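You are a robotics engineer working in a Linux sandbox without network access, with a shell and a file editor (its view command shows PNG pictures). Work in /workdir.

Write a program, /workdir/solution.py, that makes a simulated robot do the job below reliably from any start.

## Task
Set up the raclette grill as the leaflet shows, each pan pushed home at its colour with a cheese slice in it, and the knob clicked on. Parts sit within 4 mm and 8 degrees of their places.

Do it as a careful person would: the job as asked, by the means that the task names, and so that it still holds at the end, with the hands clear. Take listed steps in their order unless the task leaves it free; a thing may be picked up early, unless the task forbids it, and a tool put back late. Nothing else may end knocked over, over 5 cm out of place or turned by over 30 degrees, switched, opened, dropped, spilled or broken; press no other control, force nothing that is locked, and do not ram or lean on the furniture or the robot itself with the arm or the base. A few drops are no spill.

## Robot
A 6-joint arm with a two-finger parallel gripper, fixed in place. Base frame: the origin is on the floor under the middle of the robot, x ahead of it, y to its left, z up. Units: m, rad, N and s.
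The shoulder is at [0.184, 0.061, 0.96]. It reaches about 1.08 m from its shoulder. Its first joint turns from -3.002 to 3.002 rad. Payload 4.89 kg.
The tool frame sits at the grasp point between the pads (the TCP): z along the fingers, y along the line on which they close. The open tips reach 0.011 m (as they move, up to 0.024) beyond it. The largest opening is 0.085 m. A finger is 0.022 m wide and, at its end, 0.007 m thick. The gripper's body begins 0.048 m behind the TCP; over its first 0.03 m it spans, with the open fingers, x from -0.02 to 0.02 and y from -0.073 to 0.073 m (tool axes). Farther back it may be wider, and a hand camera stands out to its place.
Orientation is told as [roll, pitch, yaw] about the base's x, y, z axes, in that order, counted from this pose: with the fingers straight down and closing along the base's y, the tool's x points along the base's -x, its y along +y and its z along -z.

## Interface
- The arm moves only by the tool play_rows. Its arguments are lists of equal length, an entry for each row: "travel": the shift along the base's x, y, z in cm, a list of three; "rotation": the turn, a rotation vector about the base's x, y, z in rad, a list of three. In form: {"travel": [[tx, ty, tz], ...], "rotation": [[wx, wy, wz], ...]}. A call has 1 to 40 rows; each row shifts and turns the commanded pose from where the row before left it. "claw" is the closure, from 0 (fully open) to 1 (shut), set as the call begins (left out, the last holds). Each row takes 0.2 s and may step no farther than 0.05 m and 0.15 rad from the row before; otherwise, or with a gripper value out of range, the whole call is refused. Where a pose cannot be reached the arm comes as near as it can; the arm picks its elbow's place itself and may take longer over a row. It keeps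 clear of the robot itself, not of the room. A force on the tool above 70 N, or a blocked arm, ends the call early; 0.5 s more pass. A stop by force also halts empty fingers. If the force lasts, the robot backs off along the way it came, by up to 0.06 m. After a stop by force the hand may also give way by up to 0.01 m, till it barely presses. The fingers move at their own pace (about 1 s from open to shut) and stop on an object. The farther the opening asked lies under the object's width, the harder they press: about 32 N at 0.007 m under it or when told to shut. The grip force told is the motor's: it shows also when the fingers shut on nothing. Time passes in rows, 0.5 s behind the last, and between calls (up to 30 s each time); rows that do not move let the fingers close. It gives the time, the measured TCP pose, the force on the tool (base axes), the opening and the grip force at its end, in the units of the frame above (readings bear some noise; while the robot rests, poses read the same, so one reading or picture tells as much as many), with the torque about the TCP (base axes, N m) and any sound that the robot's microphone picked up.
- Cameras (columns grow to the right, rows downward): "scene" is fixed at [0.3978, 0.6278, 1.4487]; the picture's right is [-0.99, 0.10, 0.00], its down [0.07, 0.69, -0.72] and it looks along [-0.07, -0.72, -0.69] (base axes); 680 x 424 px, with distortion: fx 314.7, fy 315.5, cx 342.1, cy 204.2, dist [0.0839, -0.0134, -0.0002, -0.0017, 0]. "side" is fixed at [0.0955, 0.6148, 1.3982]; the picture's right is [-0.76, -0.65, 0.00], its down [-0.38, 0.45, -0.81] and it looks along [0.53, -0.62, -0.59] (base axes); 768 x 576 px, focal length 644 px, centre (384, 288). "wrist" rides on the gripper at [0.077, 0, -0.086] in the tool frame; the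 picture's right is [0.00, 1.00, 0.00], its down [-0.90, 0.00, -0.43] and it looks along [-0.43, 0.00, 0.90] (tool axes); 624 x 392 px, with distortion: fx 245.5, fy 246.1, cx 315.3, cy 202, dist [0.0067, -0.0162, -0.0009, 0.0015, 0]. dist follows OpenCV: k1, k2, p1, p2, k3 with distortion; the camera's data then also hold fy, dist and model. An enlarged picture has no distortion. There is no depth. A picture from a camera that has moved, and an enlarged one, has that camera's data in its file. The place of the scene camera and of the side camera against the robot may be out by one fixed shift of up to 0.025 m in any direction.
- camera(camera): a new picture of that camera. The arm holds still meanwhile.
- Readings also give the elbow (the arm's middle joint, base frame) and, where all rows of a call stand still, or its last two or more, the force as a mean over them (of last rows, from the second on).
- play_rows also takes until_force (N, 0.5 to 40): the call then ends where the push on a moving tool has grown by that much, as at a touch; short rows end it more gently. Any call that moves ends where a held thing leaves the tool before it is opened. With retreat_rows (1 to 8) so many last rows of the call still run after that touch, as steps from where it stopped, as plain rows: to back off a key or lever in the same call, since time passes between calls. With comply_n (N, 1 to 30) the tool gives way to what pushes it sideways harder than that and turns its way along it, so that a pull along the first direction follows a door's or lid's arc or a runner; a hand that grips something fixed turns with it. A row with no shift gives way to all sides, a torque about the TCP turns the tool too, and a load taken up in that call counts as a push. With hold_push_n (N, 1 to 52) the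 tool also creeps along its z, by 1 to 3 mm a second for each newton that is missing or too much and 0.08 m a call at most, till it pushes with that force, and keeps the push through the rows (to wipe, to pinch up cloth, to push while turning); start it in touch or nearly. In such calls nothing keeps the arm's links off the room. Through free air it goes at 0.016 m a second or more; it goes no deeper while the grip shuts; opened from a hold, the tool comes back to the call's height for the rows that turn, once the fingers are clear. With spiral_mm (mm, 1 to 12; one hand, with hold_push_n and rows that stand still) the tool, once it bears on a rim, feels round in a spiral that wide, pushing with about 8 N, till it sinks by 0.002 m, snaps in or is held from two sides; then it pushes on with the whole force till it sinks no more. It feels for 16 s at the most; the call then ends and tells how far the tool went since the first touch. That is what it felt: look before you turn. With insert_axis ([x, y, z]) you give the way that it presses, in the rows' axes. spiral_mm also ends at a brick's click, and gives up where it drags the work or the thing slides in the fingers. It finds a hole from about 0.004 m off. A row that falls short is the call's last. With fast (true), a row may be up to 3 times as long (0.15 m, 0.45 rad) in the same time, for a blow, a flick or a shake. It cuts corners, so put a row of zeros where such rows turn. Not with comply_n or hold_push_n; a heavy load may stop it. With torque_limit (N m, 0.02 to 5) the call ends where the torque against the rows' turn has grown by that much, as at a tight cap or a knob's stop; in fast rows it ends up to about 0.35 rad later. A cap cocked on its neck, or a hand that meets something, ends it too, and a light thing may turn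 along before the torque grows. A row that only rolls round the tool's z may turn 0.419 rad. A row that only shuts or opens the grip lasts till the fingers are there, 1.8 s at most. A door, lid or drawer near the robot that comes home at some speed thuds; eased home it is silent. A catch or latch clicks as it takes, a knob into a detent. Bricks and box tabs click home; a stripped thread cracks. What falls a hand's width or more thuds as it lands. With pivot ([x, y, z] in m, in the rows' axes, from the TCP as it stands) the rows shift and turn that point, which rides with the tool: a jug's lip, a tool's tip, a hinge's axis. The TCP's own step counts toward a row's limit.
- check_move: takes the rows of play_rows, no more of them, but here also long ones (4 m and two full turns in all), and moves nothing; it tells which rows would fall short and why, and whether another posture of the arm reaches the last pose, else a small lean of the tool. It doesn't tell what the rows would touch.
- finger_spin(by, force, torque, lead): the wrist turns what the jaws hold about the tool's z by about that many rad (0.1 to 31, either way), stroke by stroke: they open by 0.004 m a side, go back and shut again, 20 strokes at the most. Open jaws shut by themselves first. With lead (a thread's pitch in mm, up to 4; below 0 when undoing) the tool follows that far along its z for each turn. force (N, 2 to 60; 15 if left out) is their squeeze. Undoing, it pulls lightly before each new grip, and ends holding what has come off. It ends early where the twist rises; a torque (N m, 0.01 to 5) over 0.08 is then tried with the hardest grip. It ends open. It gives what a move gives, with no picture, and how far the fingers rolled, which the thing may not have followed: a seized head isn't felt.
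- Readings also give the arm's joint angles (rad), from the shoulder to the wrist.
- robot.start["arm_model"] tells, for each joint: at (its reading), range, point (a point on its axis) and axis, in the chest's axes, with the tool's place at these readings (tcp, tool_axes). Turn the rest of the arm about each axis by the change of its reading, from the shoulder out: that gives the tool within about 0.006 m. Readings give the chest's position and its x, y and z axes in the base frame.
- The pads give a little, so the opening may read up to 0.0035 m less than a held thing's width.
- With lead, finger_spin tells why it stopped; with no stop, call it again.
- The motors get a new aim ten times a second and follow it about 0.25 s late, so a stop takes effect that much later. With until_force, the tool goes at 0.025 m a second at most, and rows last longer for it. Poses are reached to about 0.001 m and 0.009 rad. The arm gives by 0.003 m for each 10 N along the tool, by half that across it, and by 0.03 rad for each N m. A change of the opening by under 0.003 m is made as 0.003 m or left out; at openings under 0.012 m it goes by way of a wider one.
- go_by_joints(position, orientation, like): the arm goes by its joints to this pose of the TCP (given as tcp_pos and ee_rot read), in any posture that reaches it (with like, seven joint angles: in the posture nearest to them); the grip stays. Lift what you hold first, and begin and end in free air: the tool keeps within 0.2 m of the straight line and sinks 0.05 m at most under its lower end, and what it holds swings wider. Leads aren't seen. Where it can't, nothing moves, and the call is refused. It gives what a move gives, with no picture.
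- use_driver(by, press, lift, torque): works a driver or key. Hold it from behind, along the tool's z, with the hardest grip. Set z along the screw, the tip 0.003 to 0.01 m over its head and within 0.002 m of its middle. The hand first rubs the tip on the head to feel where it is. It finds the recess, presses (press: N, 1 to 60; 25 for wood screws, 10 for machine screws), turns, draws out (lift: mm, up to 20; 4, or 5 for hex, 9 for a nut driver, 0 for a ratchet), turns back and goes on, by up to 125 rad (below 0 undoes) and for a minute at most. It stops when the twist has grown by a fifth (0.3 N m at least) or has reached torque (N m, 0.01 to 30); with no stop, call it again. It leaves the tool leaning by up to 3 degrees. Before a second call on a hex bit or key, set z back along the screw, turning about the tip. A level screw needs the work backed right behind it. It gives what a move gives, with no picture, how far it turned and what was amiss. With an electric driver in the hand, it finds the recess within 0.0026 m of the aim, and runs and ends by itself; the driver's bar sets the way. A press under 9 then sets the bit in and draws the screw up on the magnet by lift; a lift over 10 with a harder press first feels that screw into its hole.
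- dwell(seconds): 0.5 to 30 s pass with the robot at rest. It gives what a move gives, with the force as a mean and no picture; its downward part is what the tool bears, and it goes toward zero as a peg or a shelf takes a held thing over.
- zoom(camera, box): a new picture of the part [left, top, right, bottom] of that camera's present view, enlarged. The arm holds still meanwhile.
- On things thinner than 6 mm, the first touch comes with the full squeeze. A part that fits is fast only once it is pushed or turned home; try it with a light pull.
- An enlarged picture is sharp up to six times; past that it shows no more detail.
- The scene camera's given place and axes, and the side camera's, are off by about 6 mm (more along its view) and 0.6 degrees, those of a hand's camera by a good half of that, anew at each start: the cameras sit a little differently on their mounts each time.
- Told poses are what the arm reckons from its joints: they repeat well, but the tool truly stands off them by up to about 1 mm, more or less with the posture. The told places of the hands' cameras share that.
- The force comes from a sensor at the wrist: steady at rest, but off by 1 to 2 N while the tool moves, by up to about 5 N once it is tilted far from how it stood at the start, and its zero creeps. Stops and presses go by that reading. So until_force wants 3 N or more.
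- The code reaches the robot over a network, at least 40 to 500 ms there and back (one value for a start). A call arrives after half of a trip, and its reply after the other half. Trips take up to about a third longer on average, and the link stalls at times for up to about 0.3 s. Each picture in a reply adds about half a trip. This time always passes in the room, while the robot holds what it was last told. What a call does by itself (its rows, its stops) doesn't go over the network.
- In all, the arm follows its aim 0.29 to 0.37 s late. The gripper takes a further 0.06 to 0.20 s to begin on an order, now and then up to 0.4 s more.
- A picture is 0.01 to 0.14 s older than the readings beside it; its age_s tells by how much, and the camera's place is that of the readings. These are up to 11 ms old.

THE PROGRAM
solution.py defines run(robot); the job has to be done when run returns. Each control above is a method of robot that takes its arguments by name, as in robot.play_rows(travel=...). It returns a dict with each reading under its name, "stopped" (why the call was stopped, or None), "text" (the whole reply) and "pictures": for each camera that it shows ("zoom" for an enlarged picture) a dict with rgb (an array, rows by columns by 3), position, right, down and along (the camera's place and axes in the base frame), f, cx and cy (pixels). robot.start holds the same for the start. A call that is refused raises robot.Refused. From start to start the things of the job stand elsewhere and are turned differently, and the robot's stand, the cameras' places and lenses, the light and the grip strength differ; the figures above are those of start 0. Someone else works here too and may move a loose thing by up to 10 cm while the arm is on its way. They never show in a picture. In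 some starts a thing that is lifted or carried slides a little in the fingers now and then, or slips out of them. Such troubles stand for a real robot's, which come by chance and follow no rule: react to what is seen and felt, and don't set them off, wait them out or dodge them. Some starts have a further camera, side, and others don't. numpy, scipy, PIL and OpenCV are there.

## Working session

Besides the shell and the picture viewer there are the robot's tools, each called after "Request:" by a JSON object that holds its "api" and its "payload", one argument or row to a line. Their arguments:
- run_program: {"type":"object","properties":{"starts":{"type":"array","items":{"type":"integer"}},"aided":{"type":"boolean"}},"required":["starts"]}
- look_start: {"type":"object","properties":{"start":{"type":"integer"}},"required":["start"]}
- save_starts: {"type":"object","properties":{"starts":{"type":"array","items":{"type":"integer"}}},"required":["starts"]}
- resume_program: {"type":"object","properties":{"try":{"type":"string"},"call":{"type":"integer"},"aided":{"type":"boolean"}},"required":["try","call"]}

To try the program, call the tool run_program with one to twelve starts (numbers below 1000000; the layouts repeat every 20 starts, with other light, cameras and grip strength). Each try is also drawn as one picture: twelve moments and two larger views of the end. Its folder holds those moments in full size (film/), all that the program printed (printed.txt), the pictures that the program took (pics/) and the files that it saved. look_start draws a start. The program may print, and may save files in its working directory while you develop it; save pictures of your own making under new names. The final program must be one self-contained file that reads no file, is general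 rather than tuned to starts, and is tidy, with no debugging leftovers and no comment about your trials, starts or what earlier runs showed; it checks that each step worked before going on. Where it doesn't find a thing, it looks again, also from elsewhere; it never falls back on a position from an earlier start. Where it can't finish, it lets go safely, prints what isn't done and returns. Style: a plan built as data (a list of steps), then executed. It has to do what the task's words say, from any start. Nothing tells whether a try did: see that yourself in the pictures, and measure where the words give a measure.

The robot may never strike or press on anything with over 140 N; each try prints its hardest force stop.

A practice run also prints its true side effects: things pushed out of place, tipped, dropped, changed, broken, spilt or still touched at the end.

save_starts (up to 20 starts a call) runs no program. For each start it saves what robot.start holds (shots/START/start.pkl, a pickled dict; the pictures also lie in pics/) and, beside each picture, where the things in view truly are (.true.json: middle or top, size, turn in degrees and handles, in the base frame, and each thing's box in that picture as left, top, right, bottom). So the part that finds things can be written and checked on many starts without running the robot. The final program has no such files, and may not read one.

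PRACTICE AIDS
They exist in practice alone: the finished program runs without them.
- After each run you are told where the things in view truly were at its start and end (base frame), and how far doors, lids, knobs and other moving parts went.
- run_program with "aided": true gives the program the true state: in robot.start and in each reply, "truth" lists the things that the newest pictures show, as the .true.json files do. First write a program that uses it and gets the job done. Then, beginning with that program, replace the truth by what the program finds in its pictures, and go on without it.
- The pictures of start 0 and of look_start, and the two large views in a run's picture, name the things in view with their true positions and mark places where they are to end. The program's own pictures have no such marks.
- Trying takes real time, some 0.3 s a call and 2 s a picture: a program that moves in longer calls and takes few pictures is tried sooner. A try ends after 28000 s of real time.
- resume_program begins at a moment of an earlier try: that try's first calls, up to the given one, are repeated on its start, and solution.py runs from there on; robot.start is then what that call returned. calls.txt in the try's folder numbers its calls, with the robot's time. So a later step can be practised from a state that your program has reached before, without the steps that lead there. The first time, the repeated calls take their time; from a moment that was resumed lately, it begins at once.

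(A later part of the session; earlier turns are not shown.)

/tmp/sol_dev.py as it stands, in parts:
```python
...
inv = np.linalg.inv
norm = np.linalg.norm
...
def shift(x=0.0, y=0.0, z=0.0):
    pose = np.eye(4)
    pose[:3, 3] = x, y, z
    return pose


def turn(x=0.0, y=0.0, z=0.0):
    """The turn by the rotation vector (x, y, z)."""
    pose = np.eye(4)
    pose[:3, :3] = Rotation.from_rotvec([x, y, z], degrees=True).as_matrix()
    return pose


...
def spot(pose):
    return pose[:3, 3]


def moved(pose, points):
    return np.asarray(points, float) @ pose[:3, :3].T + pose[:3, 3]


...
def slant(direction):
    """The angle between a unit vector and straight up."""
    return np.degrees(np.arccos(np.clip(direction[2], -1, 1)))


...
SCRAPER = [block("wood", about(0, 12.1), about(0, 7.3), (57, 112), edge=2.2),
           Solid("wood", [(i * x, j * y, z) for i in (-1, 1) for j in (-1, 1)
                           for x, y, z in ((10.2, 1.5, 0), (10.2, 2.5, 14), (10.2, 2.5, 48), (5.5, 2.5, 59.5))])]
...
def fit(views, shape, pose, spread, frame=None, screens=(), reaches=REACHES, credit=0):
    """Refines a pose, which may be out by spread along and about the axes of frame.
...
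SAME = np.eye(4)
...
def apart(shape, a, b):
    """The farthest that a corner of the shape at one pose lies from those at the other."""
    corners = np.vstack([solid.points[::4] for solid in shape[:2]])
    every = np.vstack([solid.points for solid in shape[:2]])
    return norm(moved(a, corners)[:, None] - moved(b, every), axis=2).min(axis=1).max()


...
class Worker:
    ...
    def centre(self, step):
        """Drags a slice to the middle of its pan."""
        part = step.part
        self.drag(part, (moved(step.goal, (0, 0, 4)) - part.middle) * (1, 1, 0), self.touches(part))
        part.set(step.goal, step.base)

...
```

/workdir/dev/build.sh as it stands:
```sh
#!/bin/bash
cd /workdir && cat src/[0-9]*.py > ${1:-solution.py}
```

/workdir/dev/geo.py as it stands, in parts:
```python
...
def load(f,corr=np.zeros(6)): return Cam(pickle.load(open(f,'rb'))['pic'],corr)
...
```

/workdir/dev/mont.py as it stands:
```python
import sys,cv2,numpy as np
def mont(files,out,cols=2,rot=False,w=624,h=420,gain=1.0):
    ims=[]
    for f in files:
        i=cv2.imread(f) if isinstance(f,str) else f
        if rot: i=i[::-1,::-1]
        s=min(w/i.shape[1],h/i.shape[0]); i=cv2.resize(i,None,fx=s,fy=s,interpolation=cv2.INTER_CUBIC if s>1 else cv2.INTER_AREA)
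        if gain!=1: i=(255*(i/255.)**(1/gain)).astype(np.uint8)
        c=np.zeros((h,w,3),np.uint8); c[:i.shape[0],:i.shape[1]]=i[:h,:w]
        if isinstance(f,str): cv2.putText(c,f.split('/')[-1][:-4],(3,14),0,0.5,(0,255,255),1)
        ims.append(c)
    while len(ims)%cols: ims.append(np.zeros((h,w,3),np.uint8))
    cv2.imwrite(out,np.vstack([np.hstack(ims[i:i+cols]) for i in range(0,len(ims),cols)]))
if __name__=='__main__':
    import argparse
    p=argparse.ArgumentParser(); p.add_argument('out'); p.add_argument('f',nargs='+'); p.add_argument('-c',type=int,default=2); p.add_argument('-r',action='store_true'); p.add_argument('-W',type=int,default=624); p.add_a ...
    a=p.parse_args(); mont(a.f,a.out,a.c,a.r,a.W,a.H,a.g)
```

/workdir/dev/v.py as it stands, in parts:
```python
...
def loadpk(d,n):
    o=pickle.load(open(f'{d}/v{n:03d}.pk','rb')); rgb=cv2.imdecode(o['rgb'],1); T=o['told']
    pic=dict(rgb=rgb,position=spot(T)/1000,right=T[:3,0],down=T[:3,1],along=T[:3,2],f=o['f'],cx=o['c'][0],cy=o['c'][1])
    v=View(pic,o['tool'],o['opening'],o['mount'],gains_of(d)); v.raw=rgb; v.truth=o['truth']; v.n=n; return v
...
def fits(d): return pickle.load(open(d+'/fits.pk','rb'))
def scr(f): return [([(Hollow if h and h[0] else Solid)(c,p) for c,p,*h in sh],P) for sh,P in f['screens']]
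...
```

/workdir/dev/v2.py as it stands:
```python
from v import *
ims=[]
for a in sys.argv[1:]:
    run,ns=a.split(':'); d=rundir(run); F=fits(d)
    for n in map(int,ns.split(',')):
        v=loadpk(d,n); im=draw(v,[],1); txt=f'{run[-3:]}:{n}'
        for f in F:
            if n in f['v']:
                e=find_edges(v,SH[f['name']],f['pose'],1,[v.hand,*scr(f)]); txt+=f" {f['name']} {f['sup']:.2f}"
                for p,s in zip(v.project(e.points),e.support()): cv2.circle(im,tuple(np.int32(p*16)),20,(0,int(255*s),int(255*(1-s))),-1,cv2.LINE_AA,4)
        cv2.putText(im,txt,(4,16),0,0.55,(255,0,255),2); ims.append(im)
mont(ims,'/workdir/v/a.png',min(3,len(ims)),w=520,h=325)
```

View /workdir/v/a.png

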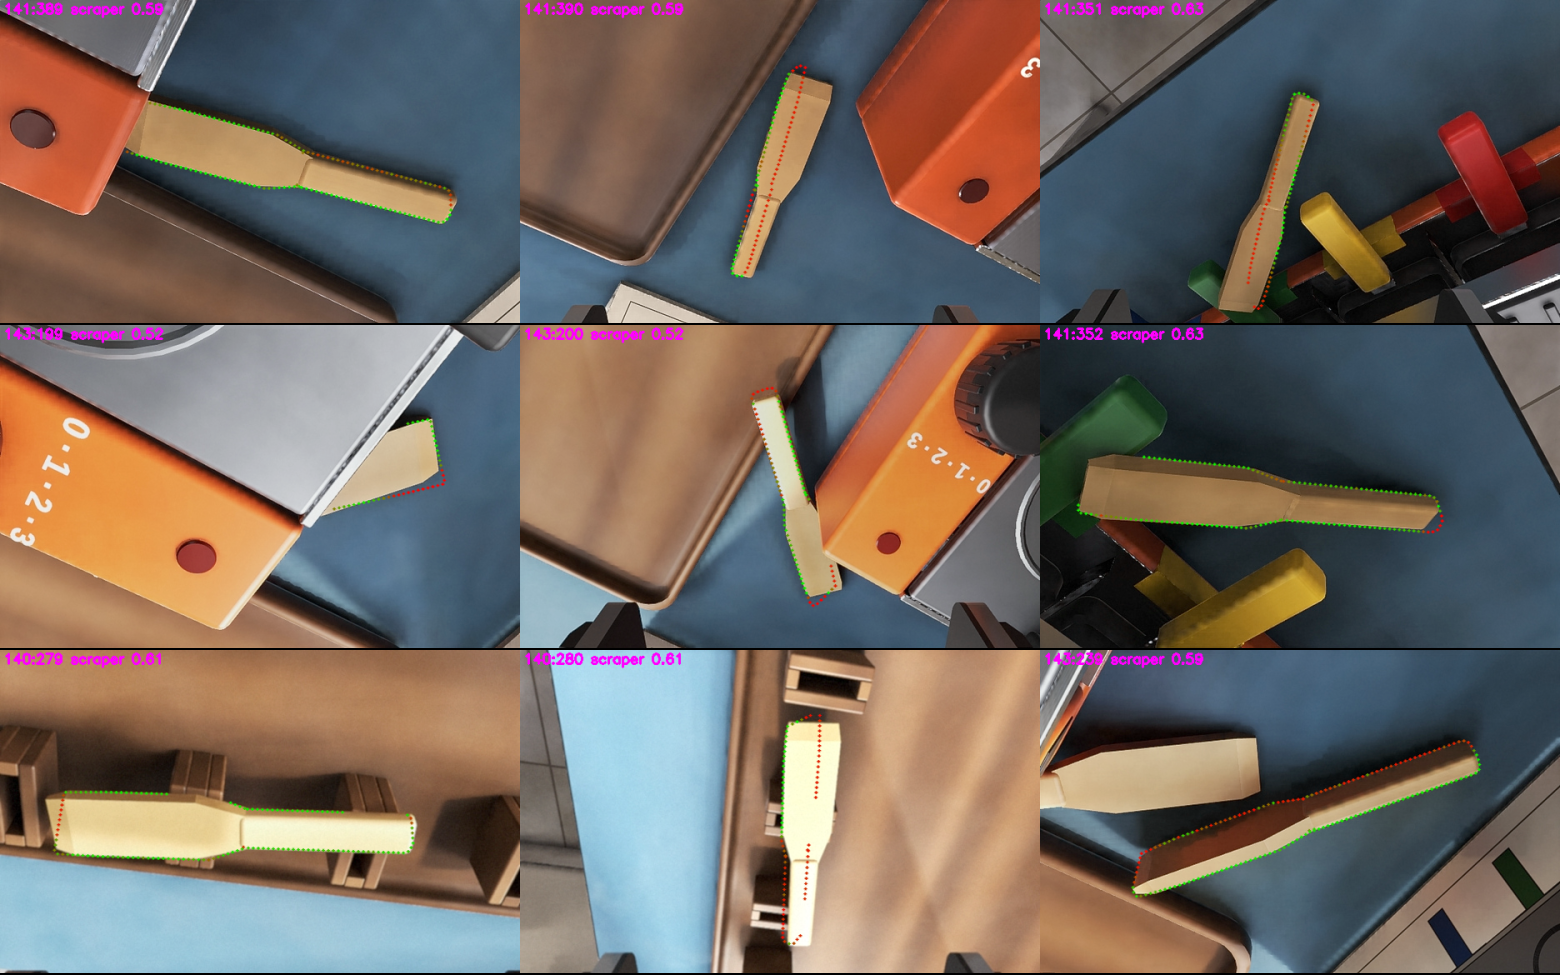

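```bash
cd /workdir/dev; export OMP_NUM_THREADS=1; cat off.py | cut -c1-240; cat t.py | head -20 | cut -c1-200; python - <<'E'
import pickle,numpy as np
np.set_printoptions(precision=4,suppress=True)
s=pickle.load(open('/workdir/shots/0/start.pkl','rb')); m=s['arm_model']
print(m if len(str(m))<1500 else str(m)[:1500])
E
```

```text
from t import *
import json
class Stub:
    class Refused(Exception): pass
    def __init__(s,st): s.start=st
    def check_move(s,travel,rotation):
        p=s.arm.pose.copy(); ok=True
        for t,r in zip(travel,rotation):
            p[:3,3]+=10*np.array(t); p[:3,:3]=Rotation.from_rotvec(r).as_matrix()@p[:3,:3]; ok&=reachable(p)
        return {'text':'every row is in reach' if ok else 'no'}
def reachable(p):
    z=p[:3,2]; w=spot(p)-242*z-(60,0,960); q=np.arctan2(w[1],w[0])-np.arcsin(min(1,134/np.hypot(*w[:2]))); l=np.array([-np.sin(q),np.cos(q),0])
    u=np.cross(z,l); v=w-100*u/norm(u)-134*l
    return bool(norm(v)<816 and v@(np.cos(q),np.sin(q),0)>120)
def world(n):
    st=pickle.load(open(f'/workdir/shots/{n}/start.pkl','rb')); T={}
    for f in glob.glob(f'/workdir/shots/{n}/pics/*.true.json'):
        for t in json.load(open(f))['things']: T[(t['name'],tuple(t['centre']))]=t
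    items=sorted([true_pose(t) for t in T.values()],key=lambda i:i[2][0,3])
    sc=Scene(Arm(Stub(st))); sc.arm.robot.arm=sc.arm; G=[p for k,_,p in items if k=='grill'][0]; sc.grill.set(G); sc.table=G
    P={k:p for k,_,p in items}
    sc.trays=[shift(*((spot(P['red'])+spot(P['blue']))/2+[0,34,-6])),shift(*(np.mean([spot(p) for k,_,p in items if k=='scraper'],0)+[20,88,-6]))]; sc.trays[1][0,3]=sc.trays[0][0,3]
    sc.table=shift(*np.mean(sc.trays,0)[:2,3],740)@turn(z=-90)
    plan=make_plan(sc.grill,PAN_COLOURS); sc.parts=[s.part for s in plan]
    left=list(items)
    for part in sc.parts:
        i=[j for j,(k,_,p) in enumerate(left) if k in part.name]
        if not i: print('no',part.name); continue
        p=left.pop(i[0])[2]; part.set(p); part.doubtful=False
        if part.kind.holder: sc.holders.append((part.kind.holder,p))
    return sc,plan
def gaps(body,pose,obs):
    r=[(round(b.at(pose).gap(o),1),i,o.middle.round().tolist()) for i,b in enumerate(body) for o in obs]; return sorted(r)[:3]
if __name__=='__main__':
  for n in sys.argv[1:]:
    sc,plan=world(int(n)); w=Worker(sc); out=[]
    for step in plan:
        if not step.part.known: continue
        try:
            g,tw,e,sp=w.choose(step, step.part.pose); out.append(f"{step.part.kind.grasps.index(g)}{'' if sp==16 else '*'}")
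            if len(sys.argv)==2: print(step.words,g,bearing(step.part.pose@tw@g.tool).round(),bearing(step.goal@e@g.tool).round(),sp)
        except Trouble as t:
            print(step.words,t); k=step.part.kind; g=k.grasps[0]
            tw=min(k.twins,key=lambda tw:slant(-(step.part.pose@tw@g.tool)[:3,2])+abs(bearing(step.part.pose@tw@g.tool)[3])/10)
            print('  pick',bearing(step.part.pose@tw@g.tool).round(),gaps(sc.arm.body(g.width+16),step.part.pose@tw@g.tool,sc.obstacles()))
            for e in k.endings: print('  put',bearing(step.goal@e@g.tool).round(),gaps(sc.arm.body(g.width+6),step.goal@e@g.tool,sc.obstacles([step.part])))
        step.part.set(step.goal,step.base)
    print(n,' '.join(out))
import sys,pickle,glob,importlib.util,subprocess,numpy as np,cv2
import os; subprocess.run(['/workdir/dev/build.sh',f'/tmp/sol_{os.getpid()}.tmp']); os.replace(f'/tmp/sol_{os.getpid()}.tmp','/tmp/sol_dev.py'); sys.dont_write_bytecode=True; cv2.setNumThreads(1)
sys.path.insert(0,'/tmp'); sys.path.insert(0,'/workdir/dev')
import sol_dev as S
from sol_dev import *
from mont import mont
np.set_printoptions(precision=2,suppress=True,linewidth=200)
def loadv(f,mount=None):
    d=pickle.load(open(f,'rb')); T=shift(*1000*np.array(d['tcp'])); T[:3,:3]=d['R']; pic=d['pic']
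    if 'dist' in pic and np.any(pic['dist']):
        K=np.array([[pic['f'],0,pic['cx']],[0,pic['fy'],pic['cy']],[0,0,1]]); K2=K.copy(); K2[1,1]=pic['f']
        pic=dict(pic,rgb=cv2.undistort(pic['rgb'],K,np.array(pic['dist']),None,K2))
    v=View(pic,T,d.get('opening',0.085)*1000,np.eye(4) if mount is None else mount); v.raw=pic['rgb']; v.name=f; v.truth=d.get('truth'); return v
def draw(v,items,scale=2,g=1.2):
    im=cv2.resize((255*(v.raw[:,:,::-1]/255.)**(1/g)).astype(np.uint8),None,fx=scale,fy=scale,interpolation=cv2.INTER_CUBIC)
    for shape,T,*c in items:
        for s in shape:
            P=moved(T,s.points)
            if moved(inv(v.camera),P)[:,2].min()<5: continue
            h=cv2.convexHull(np.float32((v.project(P)+0.5)*scale-0.5))
{'at': [-1.11265, 0.1398, 0.0, 1.5769, 1.71653, 1.5708, -1.11282], 'range': [[-2.96706, 2.96706], [-1.65806, 1.95477], [0.0, 0.0], [0.03491, 2.86234], [-1.15192, 4.76475], [-2.96706, 2.96706], [-3.05433, 3.05433]], 'point': [[0.06, 0.0, 0.0], [0.1838, 0.061, 0.0], [0.1838, 0.061, 0.0], [0.0925, -0.05, 0.4209], [0.264, -0.3978, 0.3639], [0.3779, -0.3417, 0.3639], [0.4221, -0.4313, 0.2639]], 'axis': [[0.0, 0.0, 1.0], [0.8969, 0.4423, 0.0], [0.0, 0.0, 0.0], [0.8969, 0.4423, 0.0], [-0.8969, -0.4423, 0.0], [-0.4423, 0.8969, 0.0001], [-0.0001, 0.0001, -1.0]], 'slides': [False, False, False, False, False, False, False], 'tcp': [0.4221, -0.4313, 0.1218], 'tool_axes': [[-1.0, -0.0002, 0.0001], [-0.0002, 1.0, 0.0001], [-0.0001, 0.0001, -1.0]]}
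```

```bash
cd /workdir/dev; export OMP_NUM_THREADS=1; cat > hop.py <<'E'
from v import *
import time
def cases():
    out=[]
    for d in sorted(glob.glob('/workdir/runs/02[6-9]_*')+glob.glob('/workdir/runs/03*')):
        try: F=fits(d)
        except Exception: continue
        seen=[]
        for i,f in enumerate(F):
            if f['who']=='study' and f['name']=='scraper' and len(f['spreads'])==2:
                m=moved(f['prior'],(0,0,56))
                if any(norm(m-s)<3 for s in seen): continue
                seen.append(m); out.append((d,f))
    return out
if __name__=='__main__':
    C=cases(); print(len(C))
    S=np.array([f['sup'] for d,f in C]); print(np.histogram(S,np.arange(0,1.01,.1))[0])
    pickle.dump(C,open('/tmp/cases.pk','wb'))
E
python hop.py
```

```text
230
[18 37 37 16  5  6 26 61 24  0]
```

```bash
cd /workdir/dev; export OMP_NUM_THREADS=1; cat > hop2.py <<'E'
from v import *
import time
C=pickle.load(open('/tmp/cases.pk','rb'))
def hop(views,shape,pose,screens,log):
    pts=np.vstack([s.points for s in shape]); centre=shift(*(pts.min(0)+pts.max(0))/2)
    def refined(start): 
        p,s=fit(views,shape,start,(8,8,8,12,12,4),start@centre,screens); return s,p
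    best=refined(pose); log.append(round(best[0],2))
    for _ in range(4):
        sup,pose=best
        if sup>0.75: break
        sights=[spot(pose@centre)-spot(v.camera) for v in views]
        turns=[SAME,turn(z=90),turn(z=45),turn(z=-45),turn(x=20),turn(x=-20),turn(y=20),turn(y=-20),turn(y=180)]
        shifts=[SAME]+[shift(*d*s/norm(s)) for s in sights for d in (-12,12)]
        starts=[m@pose@centre@t@inv(centre) for t in turns for m in shifts]
        best=max([best]+[refined(s) for s in starts],key=lambda x:x[0]); log.append(round(best[0],2))
        if best[0]<sup+0.02: break
    return best
k=int(sys.argv[1]); R=[]
for i,(d,f) in enumerate(C):
    if i%2!=k or f['sup']>0.72 or f['sup']<0.2: continue
    views=[loadpk(d,n) for n in f['v']]; log=[]; t=time.process_time()
    s,p=hop(views,SCRAPER,f['prior'],scr(f),log); R.append((i,s,p))
    if s>0.45 or f['sup']>.38: print(i,d[-12:],f['v'],f"{f['sup']:.2f}",np.array(log),'mid',moved(p,(0,0,56)).round(),'pitch %.0f roll %.0f'%(90-slant(p[:3,2]),np.degrees(np.arctan2(abs(p[2,0]),abs(p[2,1])))),'moved %.0f'%apart(SCRAPER,p,f['pose']),f'{time.process_time()-t:.0f}s',flush=True)
pickle.dump(R,open(f'/tmp/hop{k}.pk','wb'))
E
(timeout 560 python hop2.py 0 > /tmp/h0.txt & timeout 560 python hop2.py 1 > /tmp/h1.txt; wait); sort -n /tmp/h0.txt /tmp/h1.txt
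```

```text
1 /026_start80 [53, 54] 0.64 [0.53 0.55] mid [ 555. -422.  799.] pitch 89 roll 28 moved 3 2s
5 /026_start81 [48, 49] 0.29 [0.2  0.33 0.41 0.53 0.75] mid [476. 199. 837.] pitch 88 roll 15 moved 39 13s
8 /026_start81 [58, 59] 0.23 [0.21 0.35 0.43 0.54 0.54] mid [471.  37. 813.] pitch -1 roll 0 moved 14 14s
12 /026_start81 [72, 73] 0.39 [0.3  0.38 0.39] mid [ 696. -110.  738.] pitch -10 roll 45 moved 20 5s
15 /026_start82 [44, 45] 0.57 [0.57 0.57] mid [635. 283. 742.] pitch 2 roll 1 moved 2 3s
19 /026_start82 [87, 88] 0.71 [0.67 0.67] mid [ 507. -274.  801.] pitch 90 roll 41 moved 1 3s
20 /026_start82 [114, 115] 0.71 [0.7  0.72] mid [432. -83. 755.] pitch 9 roll 0 moved 1 3s
24 /026_start82 [168, 169] 0.40 [0.07 0.49 0.53 0.53] mid [489.  25. 810.] pitch 1 roll 0 moved 14 8s
25 /026_start84 [37, 38] 0.47 [0.41 0.46 0.76] mid [ 610. -134.  749.] pitch -4 roll 90 moved 20 6s
26 /026_start84 [86, 87] 0.66 [0.66 0.66] mid [ 655. -381.  801.] pitch 89 roll 7 moved 1 2s
28 /026_start85 [35, 36] 0.22 [0.2  0.22 0.26 0.42 0.65] mid [688. 252. 835.] pitch 89 roll 50 moved 40 12s
32 /026_start85 [83, 84] 0.39 [0.03 0.53 0.54] mid [652. -25. 809.] pitch 2 roll 0 moved 12 7s
33 /026_start85 [106, 107] 0.64 [0.64 0.64] mid [769. 223. 744.] pitch 2 roll 1 moved 3 4s
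47 /026_start86 [91, 92] 0.72 [0.77] mid [696. -27. 824.] pitch 2 roll 0 moved 2 0s
51 /026_start87 [33, 34] 0.46 [0.25 0.83] mid [ 414. -214.  757.] pitch 3 roll 87 moved 16 2s
63 /027_start92 [163, 164] 0.70 [0.72 0.73] mid [ 507. -229.  749.] pitch 1 roll 9 moved 3 3s
64 /027_start93 [85, 86] 0.34 [0.37 0.76] mid [ 494. -302.  755.] pitch -3 roll 89 moved 27 2s
65 /027_start93 [87, 88] 0.35 [0.37 0.76] mid [ 494. -302.  755.] pitch -3 roll 89 moved 28 3s
66 /027_start93 [93, 94] 0.36 [0.35 0.77] mid [ 494. -302.  755.] pitch -3 roll 89 moved 25 2s
67 /027_start93 [103, 104] 0.26 [0.24 0.38 0.41 0.45 0.54] mid [ 493. -289.  755.] pitch -4 roll 89 moved 18 12s
74 /027_start93 [198, 199] 0.69 [0.32 0.35 0.45 0.58 0.58] mid [558. 129. 851.] pitch -71 roll 35 moved 40 15s
76 /027_start94 [88, 89] 0.32 [0.3  0.74 0.74] mid [ 487. -219.  755.] pitch -3 roll 89 moved 18 6s
77 /027_start94 [100, 101] 0.62 [0.62 0.63] mid [ 548. -320.  802.] pitch 89 roll 2 moved 2 2s
80 /027_start95 [119, 120] 0.65 [0.65 0.69 0.7 ] mid [558. 193. 828.] pitch 2 roll 14 moved 8 12s
83 /027_start96 [103, 104] 0.70 [0.69 0.69] mid [ 750. -141.  745.] pitch 1 roll 1 moved 0 3s
84 /027_start97 [91, 92] 0.29 [0.25 0.87] mid [544. -56. 767.] pitch 19 roll 83 moved 22 3s
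85 /027_start97 [93, 94] 0.46 [0.18 0.68 0.87] mid [545. -56. 767.] pitch 19 roll 83 moved 14 7s
87 /027_start97 [129, 130] 0.65 [0.62 0.64] mid [762. 107. 743.] pitch 1 roll 1 moved 0 5s
88 /027_start97 [149, 150] 0.37 [0.34 0.6  0.65 0.74 0.81] mid [514.  21. 750.] pitch -4 roll 89 moved 23 24s
89 /027_start97 [151, 152] 0.39 [0.55 0.8 ] mid [514.  21. 750.] pitch -4 roll 88 moved 19 5s
92 /027_start98 [77, 78] 0.61 [0.67 0.73 0.74] mid [553.  43. 819.] pitch 6 roll 80 moved 19 13s
93 /027_start98 [88, 89] 0.33 [0.28 0.46 0.6  0.8 ] mid [389. 253. 745.] pitch 1 roll 2 moved 27 10s
94 /027_start98 [90, 91] 0.30 [0.3  0.41 0.52 0.82] mid [389. 253. 744.] pitch 1 roll 2 moved 30 15s
97 /027_start98 [126, 127] 0.68 [0.69 0.71] mid [ 526. -206.  750.] pitch 1 roll 1 moved 0 3s
99 /027_start99 [90, 91] 0.60 [0.59 0.59] mid [ 509. -248.  802.] pitch 90 roll 9 moved 1 2s
100 /027_start99 [103, 104] 0.64 [0.62 0.67 0.69 0.7 ] mid [527.  88. 821.] pitch 2 roll 73 moved 17 25s
115 030_start123 [77, 78] 0.65 [0.71 0.74 0.74] mid [ 455. -174.  755.] pitch 5 roll 12 moved 3 7s
119 031_start140 [90, 91] 0.71 [0.68 0.78] mid [596. -11. 822.] pitch 0 roll 41 moved 8 5s
121 031_start140 [140, 141] 0.30 [0.29 0.36 0.48 0.74 0.75] mid [565. 116. 864.] pitch 49 roll 1 moved 74 20s
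124 031_start140 [181, 182] 0.67 [0.1  0.42 0.48 0.51 0.51] mid [561. 152. 829.] pitch -64 roll 74 moved 34 18s
125 031_start140 [189, 190] 0.68 [0.67 0.67] mid [ 466. -377.  750.] pitch 3 roll 44 moved 11 3s
126 031_start140 [204, 205] 0.23 [0.17 0.29 0.4  0.74 0.74] mid [565. 116. 863.] pitch 49 roll 0 moved 63 25s
128 031_start140 [225, 226] 0.72 [0.7  0.71] mid [ 550. -305.  750.] pitch 2 roll 0 moved 2 3s
129 031_start140 [238, 239] 0.66 [0.7  0.72] mid [727.  46. 746.] pitch 0 roll 14 moved 4 6s
130 031_start140 [245, 246] 0.69 [0.68 0.68] mid [644. 310. 750.] pitch 1 roll 0 moved 1 3s
131 031_start140 [263, 264] 0.61 [0.59 0.66 0.69 0.77] mid [603.  97. 808.] pitch -10 roll 87 moved 28 17s
132 031_start140 [279, 280] 0.61 [0.41 0.83] mid [ 561. -419.  774.] pitch 1 roll 2 moved 16 3s
133 031_start140 [317, 318] 0.59 [0.59 0.59] mid [ 494. -423.  802.] pitch 90 roll 11 moved 1 3s
135 031_start141 [85, 86] 0.64 [0.64 0.64] mid [ 553. -128.  750.] pitch -3 roll 89 moved 0 3s
162 031_start141 [351, 352] 0.63 [0.58 0.82] mid [360.  55. 763.] pitch -20 roll 12 moved 22 6s
163 031_start141 [389, 390] 0.59 [0.46 0.73 0.74] mid [ 584. -131.  746.] pitch 0 roll 12 moved 17 9s
164 031_start142 [75, 76] 0.70 [0.73 0.76] mid [319. -96. 743.] pitch 1 roll 10 moved 2 4s
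171 031_start142 [166, 167] 0.67 [0.66 0.66] mid [ 447. -365.  748.] pitch -7 roll 89 moved 6 3s
183 031_start142 [361, 362] 0.65 [0.66 0.72 0.72] mid [491.  46. 818.] pitch 5 roll 79 moved 19 12s
184 031_start142 [370, 371] 0.60 [0.6 0.6] mid [ 393. -164.  753.] pitch -3 roll 89 moved 3 3s
186 031_start142 [385, 386] 0.28 [0.12 0.43 0.59 0.6 ] mid [524. -34. 734.] pitch -28 roll 88 moved 35 14s
188 031_start142 [395, 396] 0.22 [0.15 0.23 0.26 0.39 0.6 ] mid [499. -54. 796.] pitch -55 roll 84 moved 77 20s
195 031_start143 [95, 96] 0.71 [0.7 0.7] mid [ 451. -208.  750.] pitch 1 roll 0 moved 1 4s
196 031_start143 [104, 105] 0.70 [0.7 0.7] mid [ 567. -267.  750.] pitch 1 roll 1 moved 0 3s
199 031_start143 [142, 143] 0.64 [0.64 0.68 0.68] mid [ 455. -106.  824.] pitch -0 roll 13 moved 4 11s
201 031_start143 [160, 161] 0.67 [0.66 0.67] mid [ 509. -278.  750.] pitch 2 roll 1 moved 0 3s
203 031_start143 [186, 187] 0.63 [0.63 0.63] mid [551. 333. 749.] pitch 1 roll 1 moved 2 5s
204 031_start143 [199, 200] 0.52 [0.37 0.69 0.71 0.71] mid [ 569. -133.  752.] pitch 11 roll 1 moved 21 13s
205 031_start143 [220, 221] 0.67 [0.59 0.61 0.63] mid [ 563. -373.  801.] pitch 89 roll 5 moved 2 6s
206 031_start143 [239, 240] 0.59 [0.56 0.56] mid [ 629. -104.  750.] pitch -4 roll 89 moved 0 4s
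213 031_start143 [318, 319] 0.25 [0.16 0.24 0.32 0.41 0.51] mid [415. 120. 782.] pitch 1 roll 4 moved 35 25s
214 031_start143 [322, 323] 0.41 [0.35 0.5  0.74 0.74] mid [418. 138. 781.] pitch 1 roll 2 moved 9 18s
215 031_start143 [324, 325] 0.36 [0.3  0.42 0.54 0.69 0.7 ] mid [418. 138. 781.] pitch 1 roll 21 moved 31 27s
```

```bash
cd /workdir/dev; export OMP_NUM_THREADS=1; grep -A12 "DROP 12 " ../runs/031_start141/printed.txt | cut -c1-170;  grep -A6 "DROP 1 " ../runs/031_start140/printed.txt | cut -c1-170; python v2.py 031_start141:220,221 031_start140:108,109,140,141
```

```text
    DROP 12 at [-133.   78.  121.] v 219
[2795s] stand scraper 1 in its slot try 1
    candidates scraper v[220, 221] [(0.42, [687.0, 171.0, 753.0], 94), (0.41, [686.0, 171.0, 753.0], 94), (0.41, [686.0, 171.0, 753.0], 94)] truth []
    FAIL study scraper v[222, 223] sup 0.23(max 0.27) d [0. 0. 0.] [-0.  0. -0.] 
    FAIL study scraper v[224, 225] sup 0.21(max 0.24) d [0. 0. 0.] [-0.  0. -0.] 
    candidates scraper v[226, 227] [(0.43, [696.0, 180.0, 744.0], 90), (0.43, [696.0, 180.0, 744.0], 90), (0.42, [695.0, 180.0, 744.0], 90)] truth []
    FAIL study scraper v[228, 229] sup 0.22(max 0.28) d [0. 0. 0.] [ 0.  0. -0.] 
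    FAIL study scraper v[230, 231] sup 0.23(max 0.26) d [0. 0. 0.] [-0. -0. -0.] 
    candidates scraper v[232, 233] [(0.25, [488.0, 45.0, 832.0], 94), (0.24, [429.0, 45.0, 832.0], 94), (0.22, [399.0, 44.0, 832.0], 94)] truth []
    candidates scraper v[234, 235] [(0.32, [663.0, 248.0, 753.0], 94), (0.31, [656.0, 248.0, 753.0], 94), (0.31, [656.0, 248.0, 753.0], 94)] truth []
    FAIL study scraper v[236, 237] sup 0.15(max 0.20) d [0. 0. 0.] [-0. -0.  0.] 
    FAIL study scraper v[238, 239] sup 0.13(max 0.16) d [0. 0. 0.] [0. 0. 0.] 
    candidates scraper v[240, 241] [(0.13, [509.0, 501.0, 759.0], 94), (0.12, [457.0, 248.0, 759.0], 94), (0.11, [514.0, 248.0, 759.0], 94)] truth []
    DROP 1 at [-131.  -14.  141.] v 107
[1556s] stand scraper 3 in its slot try 1
    candidates scraper v[108, 109] [(0.19, [559.0, 148.0, 833.0], 94), (0.16, [679.0, 122.0, 833.0], 94), (0.15, [624.0, 195.0, 750.0], 90)] truth []
    candidates scraper v[110, 111] [(0.19, [561.0, 124.0, 833.0], 94), (0.16, [547.0, 150.0, 819.0], 0), (0.16, [584.0, 106.0, 823.0], 90)] truth []
    candidates scraper v[112, 113] [(0.28, [546.0, -23.0, 823.0], 90), (0.28, [546.0, -23.0, 823.0], 90), (0.27, [546.0, -23.0, 823.0], 90)] truth []
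    FAIL study scraper v[114, 115] sup 0.02(max 0.07) d [0. 0. 0.] [-0.  0. -0.] 
    candidates scraper v[116, 117] [(0.16, [756.0, 436.0, 744.0], 90), (0.12, [749.0, 324.0, 760.0], 94), (0.11, [625.0, 382.0, 746.0], 0)] truth []
```

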